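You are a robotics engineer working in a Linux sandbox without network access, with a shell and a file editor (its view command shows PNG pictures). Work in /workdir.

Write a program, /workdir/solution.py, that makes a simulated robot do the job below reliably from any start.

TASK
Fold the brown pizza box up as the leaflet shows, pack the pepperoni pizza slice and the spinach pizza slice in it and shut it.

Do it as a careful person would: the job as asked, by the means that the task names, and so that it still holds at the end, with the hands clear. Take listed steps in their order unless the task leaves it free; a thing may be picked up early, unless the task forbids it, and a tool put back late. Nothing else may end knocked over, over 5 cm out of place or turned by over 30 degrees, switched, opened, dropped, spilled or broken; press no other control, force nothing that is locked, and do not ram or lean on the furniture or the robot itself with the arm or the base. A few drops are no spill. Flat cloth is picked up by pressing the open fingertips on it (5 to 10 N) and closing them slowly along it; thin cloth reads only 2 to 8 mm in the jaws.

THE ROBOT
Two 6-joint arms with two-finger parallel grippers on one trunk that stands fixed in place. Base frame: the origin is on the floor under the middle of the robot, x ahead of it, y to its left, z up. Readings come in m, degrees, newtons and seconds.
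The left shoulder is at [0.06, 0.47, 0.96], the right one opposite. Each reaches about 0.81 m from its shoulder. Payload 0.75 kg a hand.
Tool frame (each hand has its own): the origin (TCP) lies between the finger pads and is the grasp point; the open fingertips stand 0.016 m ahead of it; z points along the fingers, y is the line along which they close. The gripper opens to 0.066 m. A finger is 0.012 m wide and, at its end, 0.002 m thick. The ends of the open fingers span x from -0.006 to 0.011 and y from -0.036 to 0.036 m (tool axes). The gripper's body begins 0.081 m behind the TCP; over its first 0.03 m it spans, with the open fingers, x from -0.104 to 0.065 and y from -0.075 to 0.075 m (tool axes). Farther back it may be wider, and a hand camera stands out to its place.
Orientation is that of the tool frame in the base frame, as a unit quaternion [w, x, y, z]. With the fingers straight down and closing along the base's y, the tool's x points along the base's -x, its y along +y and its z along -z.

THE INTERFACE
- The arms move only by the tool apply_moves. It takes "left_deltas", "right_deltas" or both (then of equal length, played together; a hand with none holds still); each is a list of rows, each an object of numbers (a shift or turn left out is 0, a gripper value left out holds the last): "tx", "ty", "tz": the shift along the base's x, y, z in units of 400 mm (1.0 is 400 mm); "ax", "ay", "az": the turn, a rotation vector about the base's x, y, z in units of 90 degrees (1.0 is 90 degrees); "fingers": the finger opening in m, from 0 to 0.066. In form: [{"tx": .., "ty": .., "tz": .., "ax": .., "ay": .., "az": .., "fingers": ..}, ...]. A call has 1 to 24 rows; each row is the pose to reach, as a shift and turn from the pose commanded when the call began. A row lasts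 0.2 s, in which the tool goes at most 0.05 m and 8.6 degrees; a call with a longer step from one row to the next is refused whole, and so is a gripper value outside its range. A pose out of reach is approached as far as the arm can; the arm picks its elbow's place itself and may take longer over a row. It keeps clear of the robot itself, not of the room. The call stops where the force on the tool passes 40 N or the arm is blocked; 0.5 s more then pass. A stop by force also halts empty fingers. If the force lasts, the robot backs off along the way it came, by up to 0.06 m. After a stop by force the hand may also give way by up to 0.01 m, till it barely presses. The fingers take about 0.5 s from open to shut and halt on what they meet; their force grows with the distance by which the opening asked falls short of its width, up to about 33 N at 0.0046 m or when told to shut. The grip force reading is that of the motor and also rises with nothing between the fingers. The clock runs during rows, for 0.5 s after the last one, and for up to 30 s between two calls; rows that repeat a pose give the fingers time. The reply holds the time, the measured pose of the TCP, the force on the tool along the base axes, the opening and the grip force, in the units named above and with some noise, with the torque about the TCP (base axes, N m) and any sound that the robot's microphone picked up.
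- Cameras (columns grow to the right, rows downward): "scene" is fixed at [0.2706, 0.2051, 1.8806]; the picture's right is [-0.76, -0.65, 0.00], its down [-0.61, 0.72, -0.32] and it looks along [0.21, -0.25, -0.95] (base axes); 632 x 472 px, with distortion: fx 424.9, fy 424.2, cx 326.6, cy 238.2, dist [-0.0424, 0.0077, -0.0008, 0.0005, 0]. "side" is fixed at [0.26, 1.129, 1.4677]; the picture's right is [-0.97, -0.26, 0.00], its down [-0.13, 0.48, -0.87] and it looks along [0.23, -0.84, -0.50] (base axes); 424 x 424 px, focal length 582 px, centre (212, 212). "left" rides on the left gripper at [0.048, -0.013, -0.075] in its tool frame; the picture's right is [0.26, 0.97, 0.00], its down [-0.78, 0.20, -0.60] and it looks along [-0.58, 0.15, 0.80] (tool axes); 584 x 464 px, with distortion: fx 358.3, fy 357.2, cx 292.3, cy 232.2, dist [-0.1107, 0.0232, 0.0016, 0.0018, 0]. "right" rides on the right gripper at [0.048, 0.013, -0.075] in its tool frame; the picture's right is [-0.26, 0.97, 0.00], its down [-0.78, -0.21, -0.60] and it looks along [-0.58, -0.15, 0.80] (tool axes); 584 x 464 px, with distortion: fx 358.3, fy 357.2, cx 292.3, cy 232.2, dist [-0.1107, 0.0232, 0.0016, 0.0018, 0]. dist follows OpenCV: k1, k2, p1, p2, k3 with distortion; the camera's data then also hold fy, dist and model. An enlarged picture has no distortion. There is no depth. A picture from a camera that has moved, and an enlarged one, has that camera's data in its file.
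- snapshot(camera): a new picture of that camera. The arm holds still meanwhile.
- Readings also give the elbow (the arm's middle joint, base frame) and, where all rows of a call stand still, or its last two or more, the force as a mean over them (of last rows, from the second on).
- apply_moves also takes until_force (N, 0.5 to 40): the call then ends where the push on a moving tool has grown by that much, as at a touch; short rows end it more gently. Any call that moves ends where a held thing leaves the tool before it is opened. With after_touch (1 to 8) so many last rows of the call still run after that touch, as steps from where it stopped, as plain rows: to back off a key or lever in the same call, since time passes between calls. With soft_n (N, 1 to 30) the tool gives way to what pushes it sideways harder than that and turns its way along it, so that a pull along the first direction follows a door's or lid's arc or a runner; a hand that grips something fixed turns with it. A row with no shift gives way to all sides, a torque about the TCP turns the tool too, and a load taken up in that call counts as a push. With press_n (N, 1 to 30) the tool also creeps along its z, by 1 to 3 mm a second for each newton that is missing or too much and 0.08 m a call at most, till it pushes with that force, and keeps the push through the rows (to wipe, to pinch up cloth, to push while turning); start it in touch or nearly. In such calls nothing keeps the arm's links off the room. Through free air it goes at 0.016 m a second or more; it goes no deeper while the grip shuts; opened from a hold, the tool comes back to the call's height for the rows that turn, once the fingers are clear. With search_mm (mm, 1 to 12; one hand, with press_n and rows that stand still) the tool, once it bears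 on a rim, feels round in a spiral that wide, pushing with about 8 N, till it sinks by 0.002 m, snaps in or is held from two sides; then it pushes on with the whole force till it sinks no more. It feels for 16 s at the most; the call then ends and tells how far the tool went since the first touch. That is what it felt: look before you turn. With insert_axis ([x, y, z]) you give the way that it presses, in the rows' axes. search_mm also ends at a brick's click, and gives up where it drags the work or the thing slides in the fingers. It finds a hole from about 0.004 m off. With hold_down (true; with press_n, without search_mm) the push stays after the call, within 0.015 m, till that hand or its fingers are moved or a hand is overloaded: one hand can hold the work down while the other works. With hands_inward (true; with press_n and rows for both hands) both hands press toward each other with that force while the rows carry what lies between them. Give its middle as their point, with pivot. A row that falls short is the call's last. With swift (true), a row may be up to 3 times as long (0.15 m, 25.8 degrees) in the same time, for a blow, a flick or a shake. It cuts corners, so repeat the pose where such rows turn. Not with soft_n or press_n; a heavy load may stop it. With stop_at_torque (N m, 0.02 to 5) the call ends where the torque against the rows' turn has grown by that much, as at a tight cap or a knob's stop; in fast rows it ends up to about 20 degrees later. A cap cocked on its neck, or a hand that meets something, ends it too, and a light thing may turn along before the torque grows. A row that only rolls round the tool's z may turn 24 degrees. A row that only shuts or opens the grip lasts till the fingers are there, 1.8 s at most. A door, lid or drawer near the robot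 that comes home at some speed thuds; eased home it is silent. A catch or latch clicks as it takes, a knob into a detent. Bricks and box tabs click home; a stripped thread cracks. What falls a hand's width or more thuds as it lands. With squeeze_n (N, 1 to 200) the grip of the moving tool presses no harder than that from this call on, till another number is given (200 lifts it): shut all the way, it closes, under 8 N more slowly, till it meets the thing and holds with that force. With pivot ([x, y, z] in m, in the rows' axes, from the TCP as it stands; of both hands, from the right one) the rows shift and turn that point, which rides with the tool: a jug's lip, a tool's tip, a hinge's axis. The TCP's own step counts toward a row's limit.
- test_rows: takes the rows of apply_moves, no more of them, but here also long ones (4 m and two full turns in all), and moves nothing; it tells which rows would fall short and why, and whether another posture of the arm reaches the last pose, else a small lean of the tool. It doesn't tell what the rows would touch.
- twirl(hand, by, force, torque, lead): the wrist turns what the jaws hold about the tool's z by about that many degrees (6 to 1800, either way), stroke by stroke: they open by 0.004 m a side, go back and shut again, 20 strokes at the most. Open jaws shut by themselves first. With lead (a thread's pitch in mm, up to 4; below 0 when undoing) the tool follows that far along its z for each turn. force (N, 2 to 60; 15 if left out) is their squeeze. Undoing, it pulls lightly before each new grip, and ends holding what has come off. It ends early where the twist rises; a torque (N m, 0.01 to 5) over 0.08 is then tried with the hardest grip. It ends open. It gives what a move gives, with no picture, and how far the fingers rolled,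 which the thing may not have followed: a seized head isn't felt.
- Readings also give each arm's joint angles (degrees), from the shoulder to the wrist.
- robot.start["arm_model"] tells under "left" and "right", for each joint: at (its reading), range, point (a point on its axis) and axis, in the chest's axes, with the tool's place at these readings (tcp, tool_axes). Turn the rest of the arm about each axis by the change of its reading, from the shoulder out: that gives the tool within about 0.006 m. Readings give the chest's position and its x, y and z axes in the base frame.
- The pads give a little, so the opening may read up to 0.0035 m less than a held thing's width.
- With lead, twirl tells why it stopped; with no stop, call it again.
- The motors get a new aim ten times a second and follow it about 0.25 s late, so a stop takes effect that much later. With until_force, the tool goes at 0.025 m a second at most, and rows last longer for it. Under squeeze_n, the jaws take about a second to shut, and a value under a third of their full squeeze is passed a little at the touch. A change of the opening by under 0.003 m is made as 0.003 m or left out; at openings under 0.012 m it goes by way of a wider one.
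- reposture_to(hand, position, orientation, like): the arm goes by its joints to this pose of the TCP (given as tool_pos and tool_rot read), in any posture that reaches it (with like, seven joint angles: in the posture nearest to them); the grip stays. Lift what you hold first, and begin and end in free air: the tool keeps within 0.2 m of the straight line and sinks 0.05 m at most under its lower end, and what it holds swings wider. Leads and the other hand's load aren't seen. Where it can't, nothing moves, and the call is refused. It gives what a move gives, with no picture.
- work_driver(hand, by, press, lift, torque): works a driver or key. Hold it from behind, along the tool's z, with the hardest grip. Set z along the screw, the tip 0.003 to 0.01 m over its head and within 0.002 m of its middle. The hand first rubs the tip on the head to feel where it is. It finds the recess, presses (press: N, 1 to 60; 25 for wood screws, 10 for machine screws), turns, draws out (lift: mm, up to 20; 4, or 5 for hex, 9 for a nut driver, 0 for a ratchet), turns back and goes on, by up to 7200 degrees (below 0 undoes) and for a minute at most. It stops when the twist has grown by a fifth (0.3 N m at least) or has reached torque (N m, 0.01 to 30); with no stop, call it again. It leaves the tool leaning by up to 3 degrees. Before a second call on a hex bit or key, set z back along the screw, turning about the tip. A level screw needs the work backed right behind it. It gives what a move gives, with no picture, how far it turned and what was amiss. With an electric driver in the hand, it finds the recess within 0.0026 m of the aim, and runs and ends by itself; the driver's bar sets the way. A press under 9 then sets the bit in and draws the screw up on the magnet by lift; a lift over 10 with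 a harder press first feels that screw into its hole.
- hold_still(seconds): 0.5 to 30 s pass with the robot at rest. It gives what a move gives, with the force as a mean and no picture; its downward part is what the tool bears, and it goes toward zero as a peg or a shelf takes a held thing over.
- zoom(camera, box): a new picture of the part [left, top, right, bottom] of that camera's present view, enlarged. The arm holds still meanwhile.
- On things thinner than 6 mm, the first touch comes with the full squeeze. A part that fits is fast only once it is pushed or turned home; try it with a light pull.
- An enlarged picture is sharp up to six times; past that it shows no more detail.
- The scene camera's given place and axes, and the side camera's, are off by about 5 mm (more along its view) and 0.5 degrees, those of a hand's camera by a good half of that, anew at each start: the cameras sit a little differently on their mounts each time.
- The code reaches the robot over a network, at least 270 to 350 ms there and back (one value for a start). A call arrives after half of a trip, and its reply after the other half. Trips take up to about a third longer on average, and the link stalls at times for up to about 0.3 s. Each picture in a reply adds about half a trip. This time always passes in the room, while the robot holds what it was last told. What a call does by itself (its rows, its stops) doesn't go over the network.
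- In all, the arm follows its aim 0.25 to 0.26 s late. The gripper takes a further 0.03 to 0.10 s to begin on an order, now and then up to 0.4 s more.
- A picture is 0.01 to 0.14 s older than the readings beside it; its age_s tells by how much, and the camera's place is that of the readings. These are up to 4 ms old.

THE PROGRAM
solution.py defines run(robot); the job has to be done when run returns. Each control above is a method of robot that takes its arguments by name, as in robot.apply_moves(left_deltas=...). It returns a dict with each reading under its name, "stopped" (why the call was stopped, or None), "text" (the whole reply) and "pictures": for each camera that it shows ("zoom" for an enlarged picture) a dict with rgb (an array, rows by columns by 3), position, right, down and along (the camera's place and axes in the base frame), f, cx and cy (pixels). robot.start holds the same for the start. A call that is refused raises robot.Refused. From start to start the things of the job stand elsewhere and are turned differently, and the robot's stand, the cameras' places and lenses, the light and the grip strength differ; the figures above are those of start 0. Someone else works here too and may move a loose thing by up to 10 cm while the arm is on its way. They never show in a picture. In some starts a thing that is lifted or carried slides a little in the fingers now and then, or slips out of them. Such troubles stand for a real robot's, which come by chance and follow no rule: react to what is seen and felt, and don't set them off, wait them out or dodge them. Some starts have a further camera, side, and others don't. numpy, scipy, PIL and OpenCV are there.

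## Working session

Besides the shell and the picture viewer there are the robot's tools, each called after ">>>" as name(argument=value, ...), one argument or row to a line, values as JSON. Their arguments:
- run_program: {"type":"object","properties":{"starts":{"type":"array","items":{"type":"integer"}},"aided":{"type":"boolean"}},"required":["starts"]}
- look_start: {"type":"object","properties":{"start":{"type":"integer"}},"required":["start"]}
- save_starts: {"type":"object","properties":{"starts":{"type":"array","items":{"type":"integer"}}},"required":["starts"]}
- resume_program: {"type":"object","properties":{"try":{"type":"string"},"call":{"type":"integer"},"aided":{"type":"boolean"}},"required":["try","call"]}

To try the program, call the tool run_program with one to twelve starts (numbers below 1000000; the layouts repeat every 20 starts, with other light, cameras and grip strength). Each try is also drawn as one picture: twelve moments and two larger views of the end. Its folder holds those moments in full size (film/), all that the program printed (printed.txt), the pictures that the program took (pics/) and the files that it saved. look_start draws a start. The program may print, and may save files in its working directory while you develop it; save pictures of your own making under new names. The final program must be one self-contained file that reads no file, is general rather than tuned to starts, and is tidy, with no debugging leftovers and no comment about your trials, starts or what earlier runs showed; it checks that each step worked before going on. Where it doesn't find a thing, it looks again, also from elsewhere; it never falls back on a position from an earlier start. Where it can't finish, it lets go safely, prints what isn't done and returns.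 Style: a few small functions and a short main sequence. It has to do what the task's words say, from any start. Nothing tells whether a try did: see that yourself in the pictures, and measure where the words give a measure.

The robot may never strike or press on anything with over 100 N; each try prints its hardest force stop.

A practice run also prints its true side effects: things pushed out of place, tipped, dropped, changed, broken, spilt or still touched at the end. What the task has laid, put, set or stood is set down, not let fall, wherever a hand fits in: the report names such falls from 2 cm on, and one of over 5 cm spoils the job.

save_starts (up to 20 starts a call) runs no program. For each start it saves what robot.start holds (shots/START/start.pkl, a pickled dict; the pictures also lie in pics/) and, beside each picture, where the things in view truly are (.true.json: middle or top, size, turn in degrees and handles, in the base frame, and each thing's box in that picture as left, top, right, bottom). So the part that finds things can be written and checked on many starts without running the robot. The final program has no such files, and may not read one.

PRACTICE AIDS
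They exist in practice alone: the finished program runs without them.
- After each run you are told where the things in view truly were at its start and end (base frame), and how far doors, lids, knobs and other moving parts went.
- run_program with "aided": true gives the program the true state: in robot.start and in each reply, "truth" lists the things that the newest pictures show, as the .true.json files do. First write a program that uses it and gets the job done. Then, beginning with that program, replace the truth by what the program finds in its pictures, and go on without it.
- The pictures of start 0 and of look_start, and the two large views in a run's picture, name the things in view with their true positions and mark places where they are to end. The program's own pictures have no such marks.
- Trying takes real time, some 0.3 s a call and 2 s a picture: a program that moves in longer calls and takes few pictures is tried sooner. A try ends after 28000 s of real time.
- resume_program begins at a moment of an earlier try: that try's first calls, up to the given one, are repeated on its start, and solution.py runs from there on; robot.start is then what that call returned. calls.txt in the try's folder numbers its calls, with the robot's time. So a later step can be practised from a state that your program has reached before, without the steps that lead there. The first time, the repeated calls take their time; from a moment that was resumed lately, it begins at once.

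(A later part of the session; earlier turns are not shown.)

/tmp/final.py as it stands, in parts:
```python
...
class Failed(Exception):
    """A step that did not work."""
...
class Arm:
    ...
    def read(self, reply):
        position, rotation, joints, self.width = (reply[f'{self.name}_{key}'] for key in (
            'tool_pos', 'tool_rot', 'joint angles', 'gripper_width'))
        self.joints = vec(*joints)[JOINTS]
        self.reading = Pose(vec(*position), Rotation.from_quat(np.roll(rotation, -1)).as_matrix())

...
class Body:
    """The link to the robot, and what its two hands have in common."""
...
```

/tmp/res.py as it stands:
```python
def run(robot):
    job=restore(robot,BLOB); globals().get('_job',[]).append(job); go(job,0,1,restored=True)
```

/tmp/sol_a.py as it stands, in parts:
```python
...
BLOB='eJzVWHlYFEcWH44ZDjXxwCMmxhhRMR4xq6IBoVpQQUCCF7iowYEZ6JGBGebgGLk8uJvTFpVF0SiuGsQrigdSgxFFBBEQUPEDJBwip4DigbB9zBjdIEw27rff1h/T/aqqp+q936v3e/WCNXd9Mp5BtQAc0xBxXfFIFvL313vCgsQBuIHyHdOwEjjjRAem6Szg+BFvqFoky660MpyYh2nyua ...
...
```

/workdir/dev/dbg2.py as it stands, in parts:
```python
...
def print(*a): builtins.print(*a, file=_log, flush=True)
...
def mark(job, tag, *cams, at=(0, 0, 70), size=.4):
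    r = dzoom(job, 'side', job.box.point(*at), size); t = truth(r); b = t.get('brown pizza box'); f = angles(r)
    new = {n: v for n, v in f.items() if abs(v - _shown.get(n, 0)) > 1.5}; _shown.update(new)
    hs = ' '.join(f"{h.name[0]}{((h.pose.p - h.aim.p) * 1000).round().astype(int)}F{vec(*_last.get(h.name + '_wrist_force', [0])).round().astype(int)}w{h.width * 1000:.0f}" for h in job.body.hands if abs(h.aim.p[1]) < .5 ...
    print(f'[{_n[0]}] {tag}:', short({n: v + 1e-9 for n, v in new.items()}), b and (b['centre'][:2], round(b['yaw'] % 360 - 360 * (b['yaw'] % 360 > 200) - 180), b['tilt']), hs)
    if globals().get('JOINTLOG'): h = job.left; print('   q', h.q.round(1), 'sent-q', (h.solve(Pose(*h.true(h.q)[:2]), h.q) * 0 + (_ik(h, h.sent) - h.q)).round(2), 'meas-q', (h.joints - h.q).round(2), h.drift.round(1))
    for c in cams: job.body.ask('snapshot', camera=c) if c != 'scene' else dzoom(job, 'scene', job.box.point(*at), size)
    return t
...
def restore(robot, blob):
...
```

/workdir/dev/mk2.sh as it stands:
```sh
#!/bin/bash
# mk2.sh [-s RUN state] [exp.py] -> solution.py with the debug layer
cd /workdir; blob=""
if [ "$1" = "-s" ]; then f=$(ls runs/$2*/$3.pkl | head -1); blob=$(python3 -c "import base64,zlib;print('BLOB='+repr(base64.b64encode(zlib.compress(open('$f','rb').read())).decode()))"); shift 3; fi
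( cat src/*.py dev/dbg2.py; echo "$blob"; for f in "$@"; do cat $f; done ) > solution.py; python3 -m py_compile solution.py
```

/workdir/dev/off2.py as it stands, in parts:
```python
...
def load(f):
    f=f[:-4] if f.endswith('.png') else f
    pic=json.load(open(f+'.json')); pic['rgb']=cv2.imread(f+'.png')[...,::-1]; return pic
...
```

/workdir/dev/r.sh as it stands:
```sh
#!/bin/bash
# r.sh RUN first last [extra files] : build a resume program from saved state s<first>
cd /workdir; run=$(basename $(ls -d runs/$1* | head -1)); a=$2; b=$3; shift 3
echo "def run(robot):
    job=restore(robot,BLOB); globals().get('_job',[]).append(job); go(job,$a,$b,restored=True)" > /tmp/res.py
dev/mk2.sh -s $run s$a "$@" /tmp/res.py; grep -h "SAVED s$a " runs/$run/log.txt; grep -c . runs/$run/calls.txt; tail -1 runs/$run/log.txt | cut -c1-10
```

```bash
cd /workdir && echo 58; sed -n '/== 2/,$p' runs/091_start58/log.txt | cut -c1-170 | head -40; echo 59; sed -n '/== 12/,$p' runs/091_start59/log.txt | cut -c1-170 | head -30; echo 54; sed -n '/== 15/,$p' runs/091_start54/log.txt | cut -c1-190 | head -50; echo 50;  sed -n '/== 0/,/== 1 /p' runs/091_start50/log.txt | cut -c1-170;  echo 51;  sed -n '/== 0/,/== 1 /p' runs/091_start51/log.txt | cut -c1-170; cat dev/off2.py dev/st.py
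```

```text
58
== 2 fold_ear left front
[174]   look (0.436,0.187,-181) 0.95 d=[-4.  -0.5] -0.1 
[177]   confirm (0.436,0.187,-181) 0.95 d=[-4.  -0.5] -0.1 
[185]   look (0.388,0.223,-180) 0.96 d=[-2.7 -0.6] 0.5 
[188]   confirm (0.388,0.223,-181) 0.95 d=[-3.1 -0.6] 0.4 
[192]   confirm (0.388,0.224,-180) 0.96 d=[-3.1 -1.2] -0.5 
[198] bent: lfe=157 ls=86 ([0.383, 0.221], -178, 0) l[-1 -3  1]F[ 6 -8 -5]w3 r[ 1  2 -1]F[-1 -2  9]w0
[207]   look (0.385,0.222,-178) 0.94 d=[-1.3 -0.4] 0.6 
      check 0.027
fold_ear: the left front ear has not stayed folded
[208] MISS:  ([0.386, 0.222], -179, 0) 
[212]   look (0.383,0.222,-179) 0.96 d=[-2.7 -0.3] 0.4 
[215]   confirm (0.383,0.222,-179) 0.96 d=[-3.  -0.2] 0.3 
[219]   confirm (0.384,0.222,-178) 0.96 d=[-2.2 -1.1] 0.5 
fold_ear: the left hand missed the card
[222] MISS: lfe=89 ls=82 ([0.386, 0.223], -179, 0) l[1 1 1]F[-4  7  2]w0 r[-1  2 -1]F[-6 -7  9]w0
[232]   look (0.384,0.203,-180) 0.96 d=[-3.2 -0.3] 0.2 
[235]   confirm (0.384,0.203,-180) 0.95 d=[-3.1 -0.2] 0.3 
[243]   look (0.390,0.224,-180) 0.97 d=[-1.4 -0.6] 0.1 
[246]   confirm (0.388,0.224,-180) 0.95 d=[-2.7 -0.6] -0.2 
[250]   confirm (0.389,0.225,-180) 0.97 d=[-2.3 -0.3] -0.0 
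fold_ear: the left hand missed the card
[253] MISS:  ([0.391, 0.226], -180, 0) l[1 0 0]F[-2  4  2]w0 r[-1  2 -1]F[-6 -6 10]w0
[263]   look (0.389,0.206,-181) 0.96 d=[-3.1 -0.4] -0.4 
[266]   confirm (0.389,0.206,-181) 0.94 d=[-3.4 -0.4] -0.4 
[274]   look (0.388,0.225,-180) 0.97 d=[-2.8 -0.9] -0.2 
[277]   confirm (0.388,0.225,-180) 0.95 d=[-2.8 -0.9] -0.2 
[281]   confirm (0.388,0.225,-180) 0.96 d=[-3.  -0.9] -0.2 
fold_ear: the left hand missed the card
[284] MISS:  ([0.391, 0.226], -180, 0) l[ 1  0 -1]F[-2  1  2]w0 r[-1  2 -1]F[-6 -5 10]w0
FAILED the left hand missed the card
[294] failed:  ([0.391, 0.208], -181, 0) 
59
== 12 crease_flap
[425]   look (0.401,0.084,-181) 0.93 d=[-1.9 -2. ] -0.4 swing=59/59
[428]   confirm (0.401,0.084,-181) 0.89 d=[-2.1 -2.1] -0.3 
[433] bent: bw=37 f=117 l=24 rw=65 ([0.403, 0.086], -181, 0) l[0 0 0]F[-3  4  3]w2 r[-1 -1 -2]F[-1  0 17]w60
[438]   look (0.401,0.084,-181) 0.92 d=[-1.8 -1.5] 0.1 swing=59/59
      check -0.144
SAVED s13 at call 439
== 13 pack pepperoni
[442]   look (0.401,0.084,-181) 0.93 d=[-1.6 -2.1] 0.1 swing=58/59
[445]   confirm (0.402,0.093,-181) 0.89 d=[-1.3  6.9] 0.2 
pack: the box has been moved
[446] MISS: bw=39 l=20 ([0.403, 0.086], -181, 0) r[-1  0 -1]F[0 1 3]w56
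[453]   look (0.401,0.084,-181) 0.92 d=[-1.7 -2.2] 0.1 swing=58/59
[456]   confirm (0.402,0.093,-181) 0.89 d=[-1.3  6.7] 0.1 
pack: the box has been moved
[457] MISS:  ([0.403, 0.086], -181, 0) r[-1  0  0]F[1 0 3]w56
[464]   look (0.401,0.084,-181) 0.91 d=[-1.6 -2.1] 0.1 swing=58/59
[467]   confirm (0.402,0.093,-181) 0.88 d=[-1.4  6.7] 0.1 
pack: the box has been moved
[468] MISS:  ([0.403, 0.086], -181, 0) r[-1  0  0]F[0 0 3]w56
[475]   look (0.401,0.084,-181) 0.93 d=[-1.6 -2.1] 0.1 swing=58/59
[478]   confirm (0.402,0.093,-181) 0.89 d=[-1.3  6.7] 0.1 
pack: the box has been moved
[479] MISS:  ([0.403, 0.086], -181, 0) r[0 0 0]F[1 2 3]w56
FAILED the box has been moved
[486] failed: f=68 ([0.403, 0.086], -181, 0) 
54
== 15 shut
[528]   look (0.423,0.006,-160) 0.92 d=[1.6 1.5] 0.7 swing=57/nan
[531]   confirm (0.423,0.007,-160) 0.89 d=[1.7 1.6] 0.8 
[539]   look (0.420,0.032,-160) 0.93 d=[1.6 0.6] 1.0 swing=57/nan
[542]   confirm (0.420,0.032,-160) 0.93 d=[1.7 0.7] 1.0 
[547] swung: f=68 iw=92 l=31 wt=88 ([0.418, 0.031], -161, 0) l[1 1 1]F[-8  3  2]w0 r[-1  2  0]F[ 2  0 20]w59
[552] beside: bw=89 l=34 ([0.452, 0.01], -167, 0) l[3 2 2]F[-10   5   2]w0 r[-1  0  1]F[ 7 18  0]w66
[558] clasped [-3.8 -1.4 -0. ]: bw=91 lbe=94 lw=54 l=46 rbe=95 rw=55 ([0.458, -0.045], -177, 0) l[ -7 -13  17]F[-9  8 12]w0 r[11 -3  3]F[ 7 11 -3]w66
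[560] unclasped: lbe=91 lw=52 l=39 rw=52 ([0.461, -0.045], -178, 0) l[1 1 2]F[-15   8   5]w0 r[1 1 2]F[ 8 11 -4]w66
[568] round: bw=89 f=74 ([0.503, -0.033], -158, 0) l[ 3 -2  1]F[-3  4  3]w60 r[-4  6  5]F[-12 -10   3]w66
STOP 575 stopped in row 3 (right hand): the held thing left the tool; the commanded pose is now the measured one
STOP 596 stopped in row 1 (right hand): the force on the tool passed its limit at 40 N (the readings are from after the stop); the commanded pose is now the measured one
TEXT 596 ['stops so far: 1, the hardest at 40 N']
shut: a move was stopped: stopped in row 1 (right hand): the force on the tool passed its limit at 40 N (the readings are from after the stop); the commanded pose is now the measured one
[597] MISS: f=81 l=110 rbe=93 ([0.521, -0.076], -159, 0) l[ 0  0 -1]F[-2  0 -1]w60 r[-11  28  34]F[1 4 4]w58
STOP 602 stopped in row 3 (right hand): the held thing left the tool; the commanded pose is now the measured one
[608]   look (0.473,0.029,-158) 0.37 d=[-50.  108.9] -0.1 swing=180/nan
[609]   look (0.512,-0.070,-158) 0.72 d=[-11.    9.7] 0.2 swing=86/nan
[612]   confirm (0.512,-0.071,-158) 0.70 d=[-10.9   9.2] 0.1 
[620]   look (0.425,0.035,-161) 0.87 d=[2.5 1.2] 0.4 swing=88/nan
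[623]   confirm (0.423,0.048,-162) 0.90 d=[-0.4 13.8] -0.7 
shut: the box has been moved
[624] MISS: bw=19 f=68 l=75 ([0.423, 0.034], -161, 0) r[-2  1  0]F[2 2 3]w56
[631]   look (0.426,0.035,-161) 0.89 d=[2.6 1.2] 0.4 swing=88/nan
[634]   confirm (0.422,0.048,-162) 0.91 d=[-0.6 14.2] -0.7 
shut: the box has been moved
[635] MISS:  ([0.423, 0.034], -161, 0) r[-3  0 -2]F[-4 -3  2]w56
[642]   look (0.426,0.035,-161) 0.84 d=[2.5 1.3] 0.5 swing=88/nan
[645]   confirm (0.422,0.049,-162) 0.91 d=[-0.8 14.7] -0.5 
shut: the box has been moved
[646] MISS:  ([0.423, 0.034], -161, 0) r[-2  1 -1]F[1 1 4]w56
FAILED the box has been moved
[653] failed:  ([0.423, 0.034], -161, 0) 
50
== 0 fold_side right
[82]   look (0.491,0.234,-21) 0.98 d=[-4.3  1.8] 0.6 
[86]   confirm (0.490,0.234,-22) 0.95 d=[-4.6  1.5] 0.3 
[94]   look (0.475,0.252,-9) 0.97 d=[-4.   2.2] 0.5 
[98]   confirm (0.475,0.252,-10) 0.91 d=[-4.3  1.9] 0.1 
[106]   look (0.449,0.242,-5) 0.98 d=[-3.8  2.5] 0.3 
[110]   confirm (0.449,0.241,-5) 0.87 d=[-4.4  2.3] -0.2 
[118]   look (0.445,0.242,-4) 0.96 d=[-4.4  2.5] 0.5 
[122]   confirm (0.444,0.241,-4) 0.87 d=[-4.9  1.6] 0.0 
[130]   look (0.441,0.241,-3) 0.97 d=[-4.3  2.2] 0.4 
[134]   confirm (0.441,0.240,-3) 0.87 d=[-4.   1.3] 0.4 
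[142]   look (0.438,0.242,-2) 0.96 d=[-3.6  2.6] 0.1 
[146]   confirm (0.439,0.241,-2) 0.87 d=[-3.3  1.5] 0.0 
fold_side: the box does not slide to its place
[150] MISS:  ([0.44, 0.238], -2, 0) l[ 0 -2  0]F[ 1  1 -7]w0 r[2 0 1]F[ 1  1 -6]w0
[160]   look (0.436,0.240,-1) 0.96 d=[-4.4  2.1] 0.6 
[163]   confirm (0.436,0.240,-1) 0.91 d=[-4.3  1.6] 0.7 
[167] scooped: rs=41 ([0.442, 0.237], -2, 0) l[0 0 1]F[ 1 -2 -6]w2
[175] bent: rbe=-13 rfe=-13 rs=141 ([0.442, 0.234], -2, 0) l[ 0 -1  3]F[-11   4   8]w3
[181]   look (0.438,0.240,-1) 0.95 d=[-3.4  3.1] 0.7 
      check -0.205
SAVED s1 at call 181
== 1 fold_side left
51
== 0 fold_side right
[82]   look (0.487,0.229,-9) 0.98 d=[-1.4  2.3] -0.4 
[86]   confirm (0.487,0.229,-9) 0.92 d=[-1.4  2.3] -0.5 
[94]   look (0.473,0.234,-7) 0.98 d=[-1.2  2.1] 0.2 
[98]   confirm (0.473,0.234,-7) 0.92 d=[-1.1  2. ] 0.1 
[106]   look (0.459,0.235,-5) 0.98 d=[-1.3  3.1] 0.4 
[110]   confirm (0.459,0.235,-5) 0.92 d=[-1.2  3. ] 0.3 
[118]   look (0.454,0.238,-3) 0.98 d=[-0.9  3.1] -0.3 
[122]   confirm (0.454,0.238,-3) 0.93 d=[-0.8  2.8] -0.4 
[130]   look (0.445,0.237,-2) 0.98 d=[-0.9  2.6] -0.1 
[134]   confirm (0.445,0.237,-2) 0.95 d=[-0.7  2.6] -0.2 
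[142]   look (0.444,0.239,-2) 0.97 d=[-0.8  2.9] 0.5 
[146]   confirm (0.444,0.239,-2) 0.93 d=[-0.5  2.9] 0.4 
fold_side: the box does not slide to its place
[150] MISS:  ([0.439, 0.235], -1, 0) l[-1 -1 -1]F[-1  1 -6]w0 r[-1  1  3]F[ 1  2 -7]w0
[160]   look (0.439,0.238,-1) 0.99 d=[-0.5  2.9] 0.4 
[163]   confirm (0.439,0.238,-1) 0.98 d=[-0.3  2.7] 0.3 
[167] scooped: rs=38 ([0.436, 0.236], 0, 1) l[-1  1  0]F[-1  0 -6]w3
[175] bent: rbe=-12 rfe=-12 rs=141 ([0.441, 0.236], -1, 0) l[ 0 -1  2]F[-11   6   8]w3
[181]   look (0.441,0.240,-0) 0.98 d=[-0.3  2.7] -0.1 
      check -0.214
SAVED s1 at call 181
== 1 fold_side left
import os,sys,glob,json,pickle,time
for _f in ('a_arm','b_box','c_sight'): exec(compile(open(f'/workdir/src/{_f}.py').read(),_f,'exec'))
np.set_printoptions(precision=3,suppress=True,linewidth=200)
def load(f):
    f=f[:-4] if f.endswith('.png') else f
    pic=json.load(open(f+'.json')); pic['rgb']=cv2.imread(f+'.png')[...,::-1]; return pic
def mont(ims,cols,w,name='/workdir/pics/m.png'):
    h=w*3//4; W=np.zeros((h*-(-len(ims)//cols),w*cols,3),'u1')
    for i,m in enumerate(ims):
        k=min(w/m.shape[1],h/m.shape[0]); m=cv2.resize(m,None,fx=k,fy=k,interpolation=cv2.INTER_AREA if k<1 else cv2.INTER_CUBIC)[:h,:w]
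        W[h*(i//cols):h*(i//cols)+m.shape[0],w*(i%cols):w*(i%cols)+m.shape[1]]=m
    cv2.imwrite(name,W[...,::-1])
def draw(v,thing,text=''):
    im=np.ascontiguousarray(np.clip(np.moveaxis(v.rgb,0,2)-8,0,255).astype('u1')); im[v.robot>0,2]=110
    w,n=outline(v,thing)
    for p in v.project(w@np.vstack(thing.solids())): cv2.circle(im,tuple(np.round(p*4).astype(int)),5,(255,0,255),-1,shift=2)
    cv2.putText(im,text,(5,36),0,1.2,(255,255,0),2); return im
def things(s): return {t['name']:t for t in json.load(open(f'/workdir/shots/{s}/pics/000_scene.true.json'))['things']}
def looks(run):
    out=[]
    for f in sorted(glob.glob(f'/workdir/runs/{run}*/looks.pkl')):
        for l in pickle.load(open(f,'rb')):
            l['run']=f.split('/')[-2]; out.append(l)
    return out
def lview(l):
    pic=dict(l['pic']); pic['rgb']=cv2.imdecode(pic['rgb'],1); v=View(pic)
    if l['tag']!='hand': v.p,v.R=l['p'],l['Q']@v.R
    return v
def tang(l): return {n:t['now'] for n,t in l['truth'].items() if 'now' in t}
# offline: load a saved job state.  job=state('084_start29','s0')
import os,sys,glob,pickle,base64,zlib
os.chdir('/tmp')
import types
_M=types.ModuleType('sol'); sys.modules['sol']=_M; G=_M.__dict__
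for _f in sorted(glob.glob('/workdir/src/*.py'))+['/workdir/dev/dbg2.py']: exec(compile(open(_f).read(),_f,'exec'),G)
globals().update({k:v for k,v in G.items() if not k.startswith('__') and k!='print'})
def state(run,s):
    class R: Refused=KeyError
    return restore(R,base64.b64encode(zlib.compress(open(glob.glob(f'/workdir/runs/{run}*/{s}.pkl')[0],'rb').read())))
```

```bash
cd /workdir && ls runs/091_start54/pics | tail -50 | tr '\n' ' '; sed -n '540,562p' runs/091_start54/calls.txt | cut -c1-200; for s in 46 50 51 52 53 55 56 57; do grep -h "swung\|beside" runs/091_start$s/log.txt | cut -c1-150; done
```

```text
600_zoom.json 600_zoom.png 605_zoom.json 605_zoom.png 610_zoom.json 610_zoom.png 616_zoom.json 616_zoom.png 618_zoom.json 618_zoom.png 627_zoom.json 627_zoom.png 656_zoom.json 656_zoom.png 657_zoom.json 657_zoom.png 667_zoom.json 667_zoom.png 669_zoom.json 669_zoom.png 672_zoom.json 672_zoom.png 680_zoom.json 680_zoom.png 683_zoom.json 683_zoom.png 684_zoom.json 684_zoom.png 685_zoom.json 685_zoom.png 691_zoom.json 691_zoom.png 694_zoom.json 694_zoom.png 695_zoom.json 695_zoom.png 696_zoom.json 696_zoom.png 702_zoom.json 702_zoom.png 706_zoom.json 706_zoom.png 707_zoom.json 707_zoom.png 708_zoom.json 708_zoom.png 714_zoom.json 714_zoom.png 715_zoom.json 715_zoom.png 540 1191.2 s reposture_to
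541 1192.9 s apply_moves
542 1193.4 s zoom
543 1196.4 s apply_moves
544 1199.3 s reposture_to
545 1205.0 s apply_moves
546 1206.0 s apply_moves
547 1206.4 s zoom
548 1209.5 s apply_moves
549 1211.7 s reposture_to
550 1215.6 s apply_moves
551 1218.5 s apply_moves
552 1218.8 s zoom
553 1221.5 s apply_moves
554 1223.8 s apply_moves
555 1226.0 s apply_moves
556 1228.1 s apply_moves
557 1230.0 s apply_moves
558 1230.5 s zoom
559 1232.8 s apply_moves
560 1233.1 s zoom
561 1234.8 s apply_moves
562 1236.3 s apply_moves
[522] swung: f=69 l=32 ([0.419, 0.037], -160, 0) l[1 1 0]F[-9  4  2]w0 r[-2  1  0]F[ 1  0 22]w60
[527] beside: bw=86 ([0.419, 0.037], -160, 0) l[ 0 -1  1]F[-11   6   3]w0 r[-1  0  1]F[ 7 17 -1]w66
[565] swung: f=68 l=32 ([0.415, 0.032], -160, 0) l[ 2 -1  0]F[-9  5  1]w0 r[-1  0  0]F[-5 -4 20]w60
[570] beside: bw=86 ([0.414, 0.032], -161, 0) l[-1  0  1]F[-11   5   3]w0 r[-2  0  0]F[ 6 18  0]w66
[564] swung: f=68 iw=91 l=32 wt=88 ([0.42, 0.032], -159, 0) l[0 1 0]F[-10   5   2]w0 r[-2  1  1]F[ 1  0 23]w60
[569] beside: bw=86 ([0.42, 0.032], -159, 0) l[0 0 2]F[-11   6   3]w0 r[0 0 0]F[ 5 18 -1]w66
[501] swung: f=70 l=31 ([0.419, 0.034], -160, 0) l[1 2 1]F[-10   5   0]w0 r[-1  0  1]F[-2 -1 19]w59
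[506] beside: bw=86 ([0.418, 0.034], -160, 0) l[0 0 1]F[-12   6   3]w0 r[-2  1  1]F[ 7 17 -1]w66
[505] swung: f=69 l=31 ([0.419, 0.032], -160, 0) l[0 1 1]F[-10   4   2]w0 r[-1  0  0]F[-2 -2 21]w60
[510] beside: bw=86 ([0.419, 0.032], -161, 0) l[-1 -2  1]F[-11   5   2]w0 r[-1  0  1]F[ 6 17 -1]w65
[533] swung: f=68 iw=92 l=33 wt=88 ([0.423, 0.04], -159, 0) l[1 1 0]F[-9  4  1]w0 r[-1  1  0]F[ 0 -1 22]w59
[538] beside: bw=85 ([0.423, 0.04], -160, 0) l[-1 -1  1]F[-12   5   3]w0 r[-2  1  0]F[ 7 17 -1]w66
[534] swung: f=69 l=32 ([0.418, 0.038], -160, 0) l[0 1 0]F[-9  5  1]w0 r[-3  0  0]F[ 3  1 21]w60
[539] beside: bw=85 ([0.418, 0.038], -160, 0) l[-2 -1  1]F[-11   5   3]w0 r[-1  0  1]F[ 8 19 -1]w66
[523] swung: f=68 l=33 ([0.42, 0.038], -160, 0) l[2 0 0]F[-8  4  2]w0 r[0 0 1]F[ 0  0 20]w60
[528] beside: bw=86 ([0.42, 0.038], -159, 0) l[ 2 -2  1]F[-9  5  2]w0 r[-2  0  0]F[ 7 18  0]w66
```

```bash
cd /workdir && ls runs/091_start54/pics/*.png | tail -30 | xargs -n1 basename | tr '\n' ' '; cat dev/mont.py | head -20; python3 - <<'E'
exec(open('/workdir/dev/off2.py').read())
import glob,json
fs=sorted(glob.glob('/workdir/runs/091_start54/pics/*.png'))
for f in fs[-32:]:
    j=json.load(open(f[:-4]+'.json')); print(f[-14:], {k:v for k,v in j.items() if k in('t','camera','age_s')}, np.round(j['position'],2))
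E
```

```text
583_zoom.png 584_zoom.png 585_zoom.png 588_zoom.png 597_zoom.png 600_zoom.png 605_zoom.png 610_zoom.png 616_zoom.png 618_zoom.png 627_zoom.png 656_zoom.png 657_zoom.png 667_zoom.png 669_zoom.png 672_zoom.png 680_zoom.png 683_zoom.png 684_zoom.png 685_zoom.png 691_zoom.png 694_zoom.png 695_zoom.png 696_zoom.png 702_zoom.png 706_zoom.png 707_zoom.png 708_zoom.png 714_zoom.png 715_zoom.png #!/usr/bin/env python3
"""mont.py RUN [cols] [scale] pattern... -> pics/m.png"""
import sys,glob,os
from PIL import Image,ImageDraw
run=sorted(glob.glob(f'/workdir/runs/{sys.argv[1]}*'))[-1] if sys.argv[1]!='last' else sorted(glob.glob('/workdir/runs/*'),key=os.path.getmtime)[-1]
cols=int(sys.argv[2]); w=int(sys.argv[3])
fs=[]
for p in sys.argv[4:] or ['pics/*']:
    fs+=[f for f in sorted(glob.glob(f'{run}/{p}.png')) if '000_' not in f]
fs=sorted(set(fs))
h=w*3//4; rows=-(-len(fs)//cols)
W=Image.new('RGB',(w*cols,h*rows))
for i,f in enumerate(fs):
    m=Image.open(f).convert('RGB'); k=min(w/m.width,h/m.height); m=m.resize((int(m.width*k),int(m.height*k)),Image.LANCZOS)
    d=ImageDraw.Draw(m); d.rectangle([0,0,90,12],fill=0); d.text((2,0),os.path.basename(f)[:-4],fill=(255,255,0))
    W.paste(m,(w*(i%cols),h*(i//cols)))
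W.save('/workdir/pics/m.png'); print(run,len(fs))
/573_right.png {'age_s': 0.085} [ 0.48 -0.28  0.9 ]
s/578_zoom.png {'age_s': 0.09} [0.06 0.76 1.21]
s/583_zoom.png {'age_s': 0.091} [0.56 0.1  1.79]
s/584_zoom.png {'age_s': 0.089} [0.56 0.1  1.79]
s/585_zoom.png {'age_s': 0.098} [0.56 0.1  1.79]
s/588_zoom.png {'age_s': 0.101} [0.56 0.1  1.79]
s/597_zoom.png {'age_s': 0.101} [0.56 0.1  1.79]
s/600_zoom.png {'age_s': 0.076} [0.56 0.1  1.79]
s/605_zoom.png {'age_s': 0.091} [0.06 0.76 1.21]
s/610_zoom.png {'age_s': 0.093} [0.06 0.76 1.21]
s/616_zoom.png {'age_s': 0.092} [0.06 0.76 1.21]
s/618_zoom.png {'age_s': 0.105} [0.06 0.76 1.21]
s/627_zoom.png {'age_s': 0.101} [0.06 0.76 1.21]
s/656_zoom.png {'age_s': 0.107} [0.06 0.76 1.21]
s/657_zoom.png {'age_s': 0.098} [0.56 0.1  1.79]
s/667_zoom.png {'age_s': 0.086} [0.56 0.1  1.79]
s/669_zoom.png {'age_s': 0.106} [0.56 0.1  1.79]
s/672_zoom.png {'age_s': 0.104} [0.56 0.1  1.79]
s/680_zoom.png {'age_s': 0.08} [0.56 0.1  1.79]
s/683_zoom.png {'age_s': 0.075} [0.56 0.1  1.79]
s/684_zoom.png {'age_s': 0.095} [0.06 0.76 1.21]
s/685_zoom.png {'age_s': 0.085} [0.56 0.1  1.79]
s/691_zoom.png {'age_s': 0.102} [0.56 0.1  1.79]
s/694_zoom.png {'age_s': 0.094} [0.56 0.1  1.79]
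s/695_zoom.png {'age_s': 0.094} [0.06 0.76 1.21]
s/696_zoom.png {'age_s': 0.091} [0.56 0.1  1.79]
s/702_zoom.png {'age_s': 0.102} [0.56 0.1  1.79]
s/706_zoom.png {'age_s': 0.09} [0.56 0.1  1.79]
s/707_zoom.png {'age_s': 0.103} [0.06 0.76 1.21]
s/708_zoom.png {'age_s': 0.09} [0.56 0.1  1.79]
s/714_zoom.png {'age_s': 0.099} [0.06 0.76 1.21]
s/715_zoom.png {'age_s': 0.093} [0.56 0.1  1.79]
```

```bash
cd /workdir && python3 dev/mont.py 091_start54 3 520 pics/605* pics/610* pics/616* pics/618* pics/627* pics/657* pics/667* pics/669* pics/672*
```

```text
/workdir/runs/091_start54 9
```

View /workdir/pics/m.png

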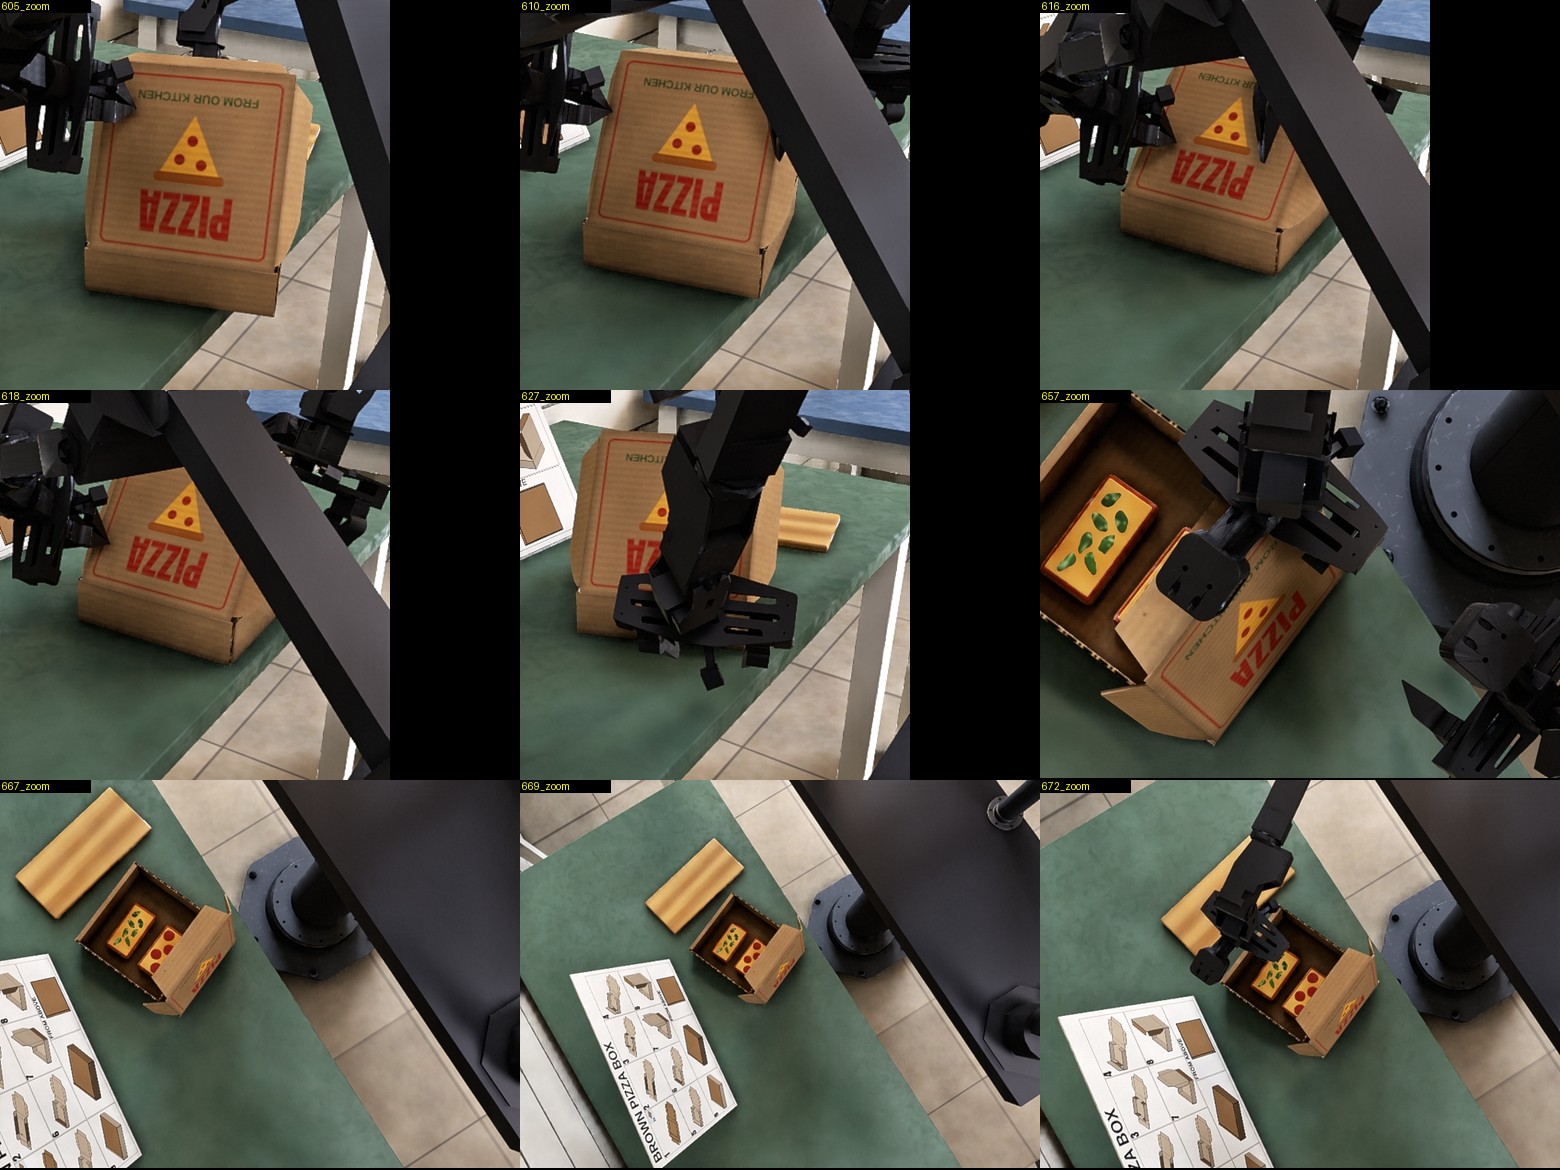

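```bash
cd /workdir && cat > /tmp/x.py <<'E'
_move=Body.move
def move(self,paths,**k):
    _move(self,paths,**k)
    if _on: mark(_job[0],'mv '+'+'.join(h.name for h in paths))
    if len(_on)==1 and _n[0]>_on[0]+26: raise Failed('enough')
Body.move=move
_on=[]; _job=[]
_hr=hold_ridge
def hold_ridge(job):
    _hr(job); _on.append(_n[0])
_go=go
def go(job,a,b,restored): _go(job,a,b,stop=True,restored=True)
E
dev/r.sh 091_start54 15 15 /tmp/x.py
```

```text
SAVED s15 at call 527
654
[653] fail
```

>>> resume_program(
  try="091_start54",
  call=527,
  aided=true,
)

```text
start 54: the program ran to its end; ended at 1239 s after 47 calls; force stops 0; side effects: none; picture: runs/092_start54/film.png
truly, at the start (base frame, m): brown pizza box middle [0.538, 0.237, 0.741], turned 168.0 degrees; pepperoni pizza slice middle [0.478, -0.302, 0.763], turned -74.0 degrees; brown pizza box inside top [0.537, 0.236, 0.743], turned 168.0 degrees; spinach pizza slice middle [0.611, -0.272, 0.763], turned -81.0 degrees; brown pizza box right back ear middle [0.4, 0.144, 0.741], turned to 0.0 degrees (shut 90.0, open 0.0); brown pizza box right side middle [0.425, 0.261, 0.741], turned to 0.0 degrees (shut 90.0, open 0.0); brown pizza box back wall middle [0.513, 0.119, 0.741], turned to -0.0 degrees (shut 90.0, open 0.0); brown pizza box right lid wing middle [0.384, 0.025, 0.741], turned to 0.0 degrees (shut 90.0, open 0.0); brown pizza box lid middle [0.489, 0.006, 0.741], turned to 0.0 degrees (shut 90.0, open 0.0); brown pizza box right front ear middle [0.45, 0.381, 0.741], turned to -0.0 degrees (shut 90.0, open 0.0); brown pizza box lid flap middle [0.465, -0.102, 0.741], turned to 0.0 degrees (shut 90.0, open 0.0); brown pizza box front wall middle [0.563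, 0.355, 0.741], turned to -0.0 degrees (shut 90.0, open 0.0); brown pizza box left back ear middle [0.626, 0.096, 0.741], turned to 0.0 degrees (shut 90.0, open 0.0); brown pizza box left side middle [0.651, 0.213, 0.741], turned to 0.0 degrees (shut 90.0, open 0.0); brown pizza box wall top middle [0.569, 0.382, 0.741], turned to -0.0 degrees (shut 90.0, open 0.0); brown pizza box left lid wing middle [0.591, -0.019, 0.741], turned to 0.0 degrees (shut 90.0, open 0.0)
truly, at the end (base frame, m): brown pizza box middle [0.417, 0.025, 0.741], turned 24.0 degrees; pepperoni pizza slice middle [0.411, 0.069, 0.754], turned -66.0 degrees; brown pizza box inside top [0.417, 0.027, 0.743], turned 24.0 degrees; spinach pizza slice middle [0.441, 0.006, 0.754], turned -65.0 degrees; brown pizza box left lid wing middle [0.334, -0.004, 0.829], turned to 86.8 degrees (shut 90.0, open 0.0); brown pizza box right lid wing middle [0.495, 0.068, 0.829], turned to 86.8 degrees (shut 90.0, open 0.0); brown pizza box right side middle [0.501, 0.063, 0.766], turned to 89.1 degrees (shut 90.0, open 0.0); brown pizza box lid middle [0.409, 0.045, 0.842], turned to 54.4 degrees (shut 90.0, open 0.0); brown pizza box left side middle [0.333, -0.012, 0.766], turned to 89.1 degrees (shut 90.0, open 0.0); brown pizza box right front ear middle [0.513, -0.035, 0.766], turned to 89.6 degrees (shut 90.0, open 0.0); brown pizza box lid flap middle [0.446, -0.039, 0.884], turned to 67.7 degrees (shut 90.0, open 0.0); brown pizza box left front ear middle [0.398, -0.086, 0.766], turned to 89.6 degrees (shut 90.0, open 0.0); brown pizza box left back ear middle [0.32, 0.084, 0.766], turned to 90.0 degrees (shut 90.0, open 0.0); brown pizza box wall top middle [0.455, -0.06, 0.79], turned to 87.5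 degrees (shut 90.0, open 0.0); brown pizza box inner wall middle [0.454, -0.057, 0.766], turned to 91.6 degrees (shut 90.0, open 0.0); brown pizza box front wall middle [0.457, -0.063, 0.766], turned to 89.4 degrees (shut 90.0, open 0.0)
truly, parts that move: brown pizza box right back ear turns from 90 (shut) to 0 (open) degrees: 0 at the start, -12.4 to 158.5 on the way, 90 at the end; brown pizza box right side turns from 90 (shut) to 0 (open) degrees: 0 at the start, 0 to 140.5 on the way, 89.1 at the end; brown pizza box back wall turns from 90 (shut) to 0 (open) degrees: -0 at the start, -1.3 to 90.3 on the way, 90.3 at the end; brown pizza box right lid wing turns from 90 (shut) to 0 (open) degrees: 0 at the start, 0 to 112.5 on the way, 86.8 at the end; brown pizza box lid turns from 90 (shut) to 0 (open) degrees: 0 at the start, -1.2 to 54.8 on the way, 54.4 at the end; brown pizza box right front ear turns from 90 (shut) to 0 (open) degrees: -0 at the start, -12.4 to 157.9 on the way, 89.6 at the end; brown pizza box lid flap turns from 90 (shut) to 0 (open) degrees: 0 at the start, -11.8 to 117.9 on the way, 67.7 at the end; brown pizza box front wall turns from 90 (shut) to 0 (open) degrees: -0 at the start, -0.5 to 91.2 on the way, 89.4 at the end
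```

```bash
cd /workdir && cut -c1-170 runs/092_start54/log.txt; python3 dev/mont.py 092_start54 4 400 'pics/*'
```

```text
SAVED s15 at call 0
== 15 shut
[1]   look (0.422,0.006,-160) 0.91 d=[1.5 1.2] 0.7 swing=57/nan
TEXT 3 ["right joints allow a turn about the tool's z of: [150.0, -190.0]"]
[4]   confirm (0.423,0.005,-160) 0.88 d=[2.2 0. ] 0.8 
[12]   look (0.420,0.031,-160) 0.93 d=[1.1 1.2] 0.2 swing=57/nan
[15]   confirm (0.420,0.031,-160) 0.92 d=[1.  1.1] 0.2 
TEXT 18 ["left joints allow a turn about the tool's z of: [160.0, -190.0]"]
[20] mv left: f=68 fw=89 iw=92 lfe=90 ls=89 lw=64 l=31 rbe=90 rfe=90 rs=89 rw=65 wt=88 ([0.419, 0.03], -161, 0) l[1 1 1]F[-9  4  2]w0 r[-2  2  0]F[ 4  3 20]w60
[21] swung:  ([0.419, 0.03], -161, 0) l[1 1 1]F[-9  4  2]w0 r[-2  2  0]F[ 4  3 20]w60
[23] mv right: bw=86 ([0.418, 0.03], -161, 0) l[1 0 1]F[-9  3  2]w0 r[3 0 1]F[ 1  1 -5]w0
[26] mv right: lbe=90 ([0.418, 0.03], -161, 0) l[1 0 1]F[-5  3  1]w0 r[-1  0  2]F[ 8 19  0]w66
[28] mv left:  ([0.418, 0.03], -161, 0) l[ 0 -2  1]F[-12   5   2]w0 r[-1  0  2]F[ 6 18 -1]w66
[29] beside:  ([0.418, 0.03], -161, 0) l[ 0 -2  1]F[-12   5   2]w0 r[-1  0  2]F[ 6 18 -1]w66
[31] mv left+right: lw=90 rw=102 ([0.421, 0.027], -159, 0) l[-5 -3 -1]F[18 -7 -6]w0 r[-1  0  0]F[-12 -15   0]w66
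[33] mv left+right: bw=89 lw=94 l=34 ([0.422, 0.024], -158, 0) l[-4 -4  2]F[-8  7  3]w0 r[2 0 1]F[ 5 18  0]w66
[35] mv left+right: l=42 ([0.422, 0.024], -158, 0) l[-3 -5  1]F[-10   7   3]w0 r[3 0 2]F[ 4 15 -2]w66
[37] mv left+right: lw=97 l=49 ([0.421, 0.025], -157, 0) l[-4 -4  2]F[-8  7  4]w0 r[3 1 2]F[ 5 12 -1]w66
[39] mv left+right: l=55 ([0.42, 0.027], -156, 0) l[-4 -3  1]F[-10   8   3]w0 r[3 1 3]F[ 4  9 -2]w66
[40] clasped [-3.8 -1.4 -0. ]:  ([0.42, 0.027], -156, 0) l[-4 -3  1]F[-10   8   3]w0 r[3 1 3]F[ 4  9 -2]w66
[42] mv left+right: lw=87 rw=87 ([0.417, 0.025], -156, 0) l[0 1 0]F[-5  4  2]w0 r[2 1 3]F[ 7 10 -3]w66
[43] unclasped:  ([0.417, 0.025], -156, 0) l[0 1 0]F[-5  4  2]w0 r[2 1 3]F[ 7 10 -3]w66
[45] mv left:  ([0.417, 0.025], -156, 0) l[ 0  1 -1]F[-5  3  2]w0 r[1 1 3]F[ 7 10 -4]w66
FAILED enough
[46] failed:  ([0.417, 0.025], -156, 0) l[ 0  1 -1]F[-5  3  2]w0 r[1 1 3]F[ 7 10 -4]w66
/workdir/runs/092_start54 22
```

View /workdir/pics/m.png

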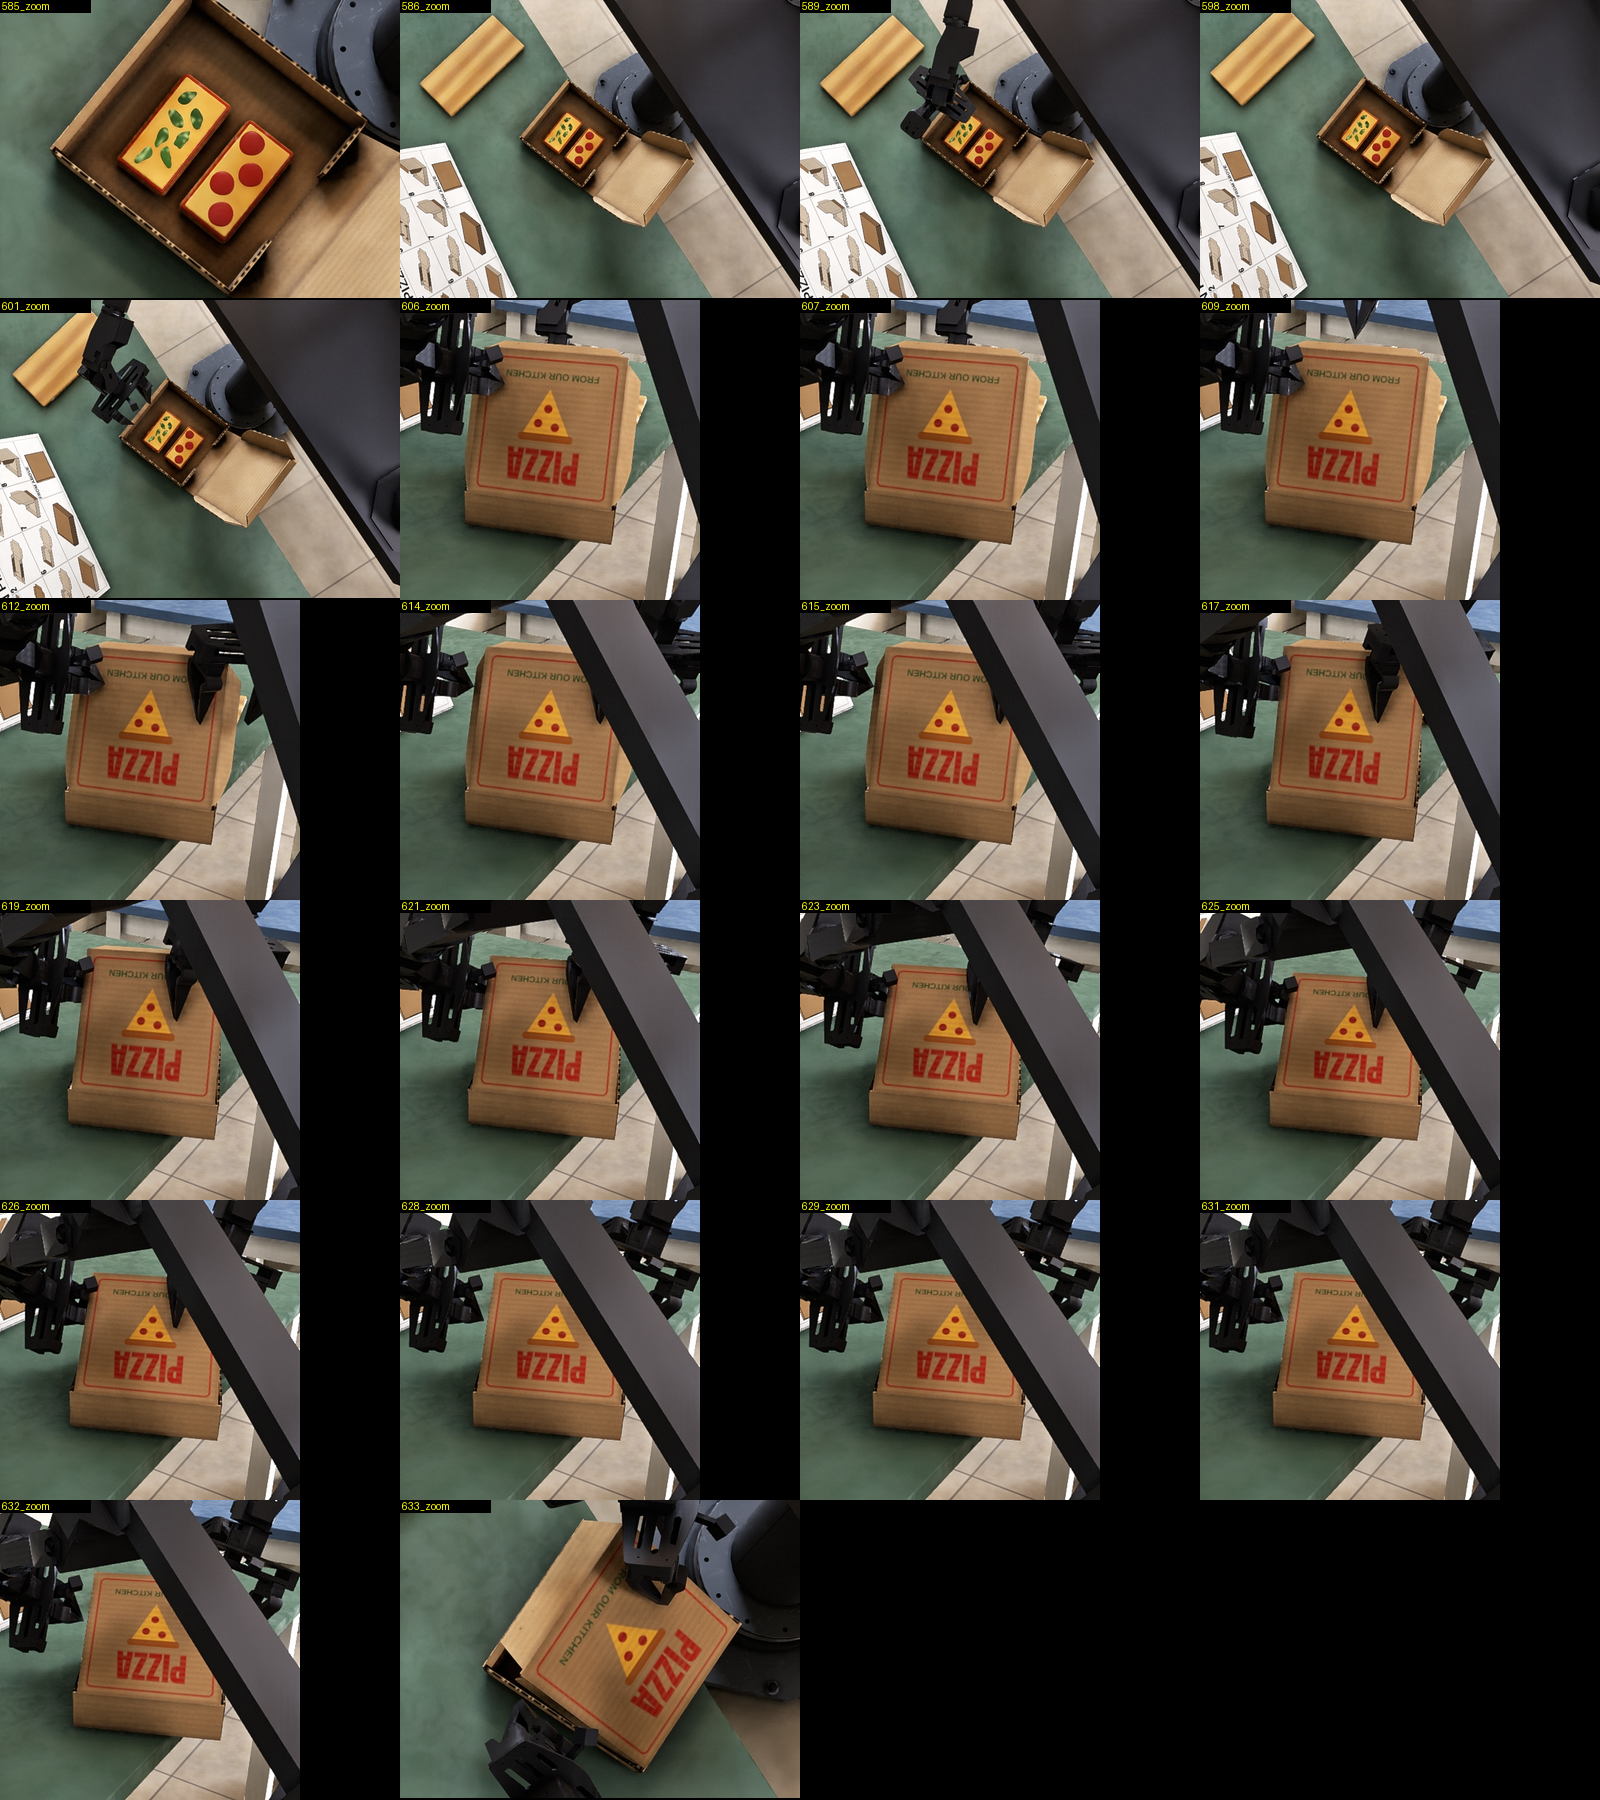

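```bash
cd /workdir; ls runs/091_start54 | tr '\n' ' '; cat > /tmp/y.py <<'E'
def run(robot):
    job=restore(robot,BLOB)
    for h in job.body.hands: h.read(robot.start)
    print(robot.start['text'][:1500])
    mark(job,'now','scene')
    robot.hold_still(seconds=2)
    mark(job,'later','scene')
E
dev/mk2.sh -s 091_start54 s15 /tmp/y.py
```

```text
calls.txt film film.png log.txt looks.pkl pics printed.txt s0.pkl s1.pkl s10.pkl s11.pkl s12.pkl s13.pkl s14.pkl s15.pkl s2.pkl s3.pkl s4.pkl s5.pkl s6.pkl s7.pkl s8.pkl s9.pkl solution.py 
```

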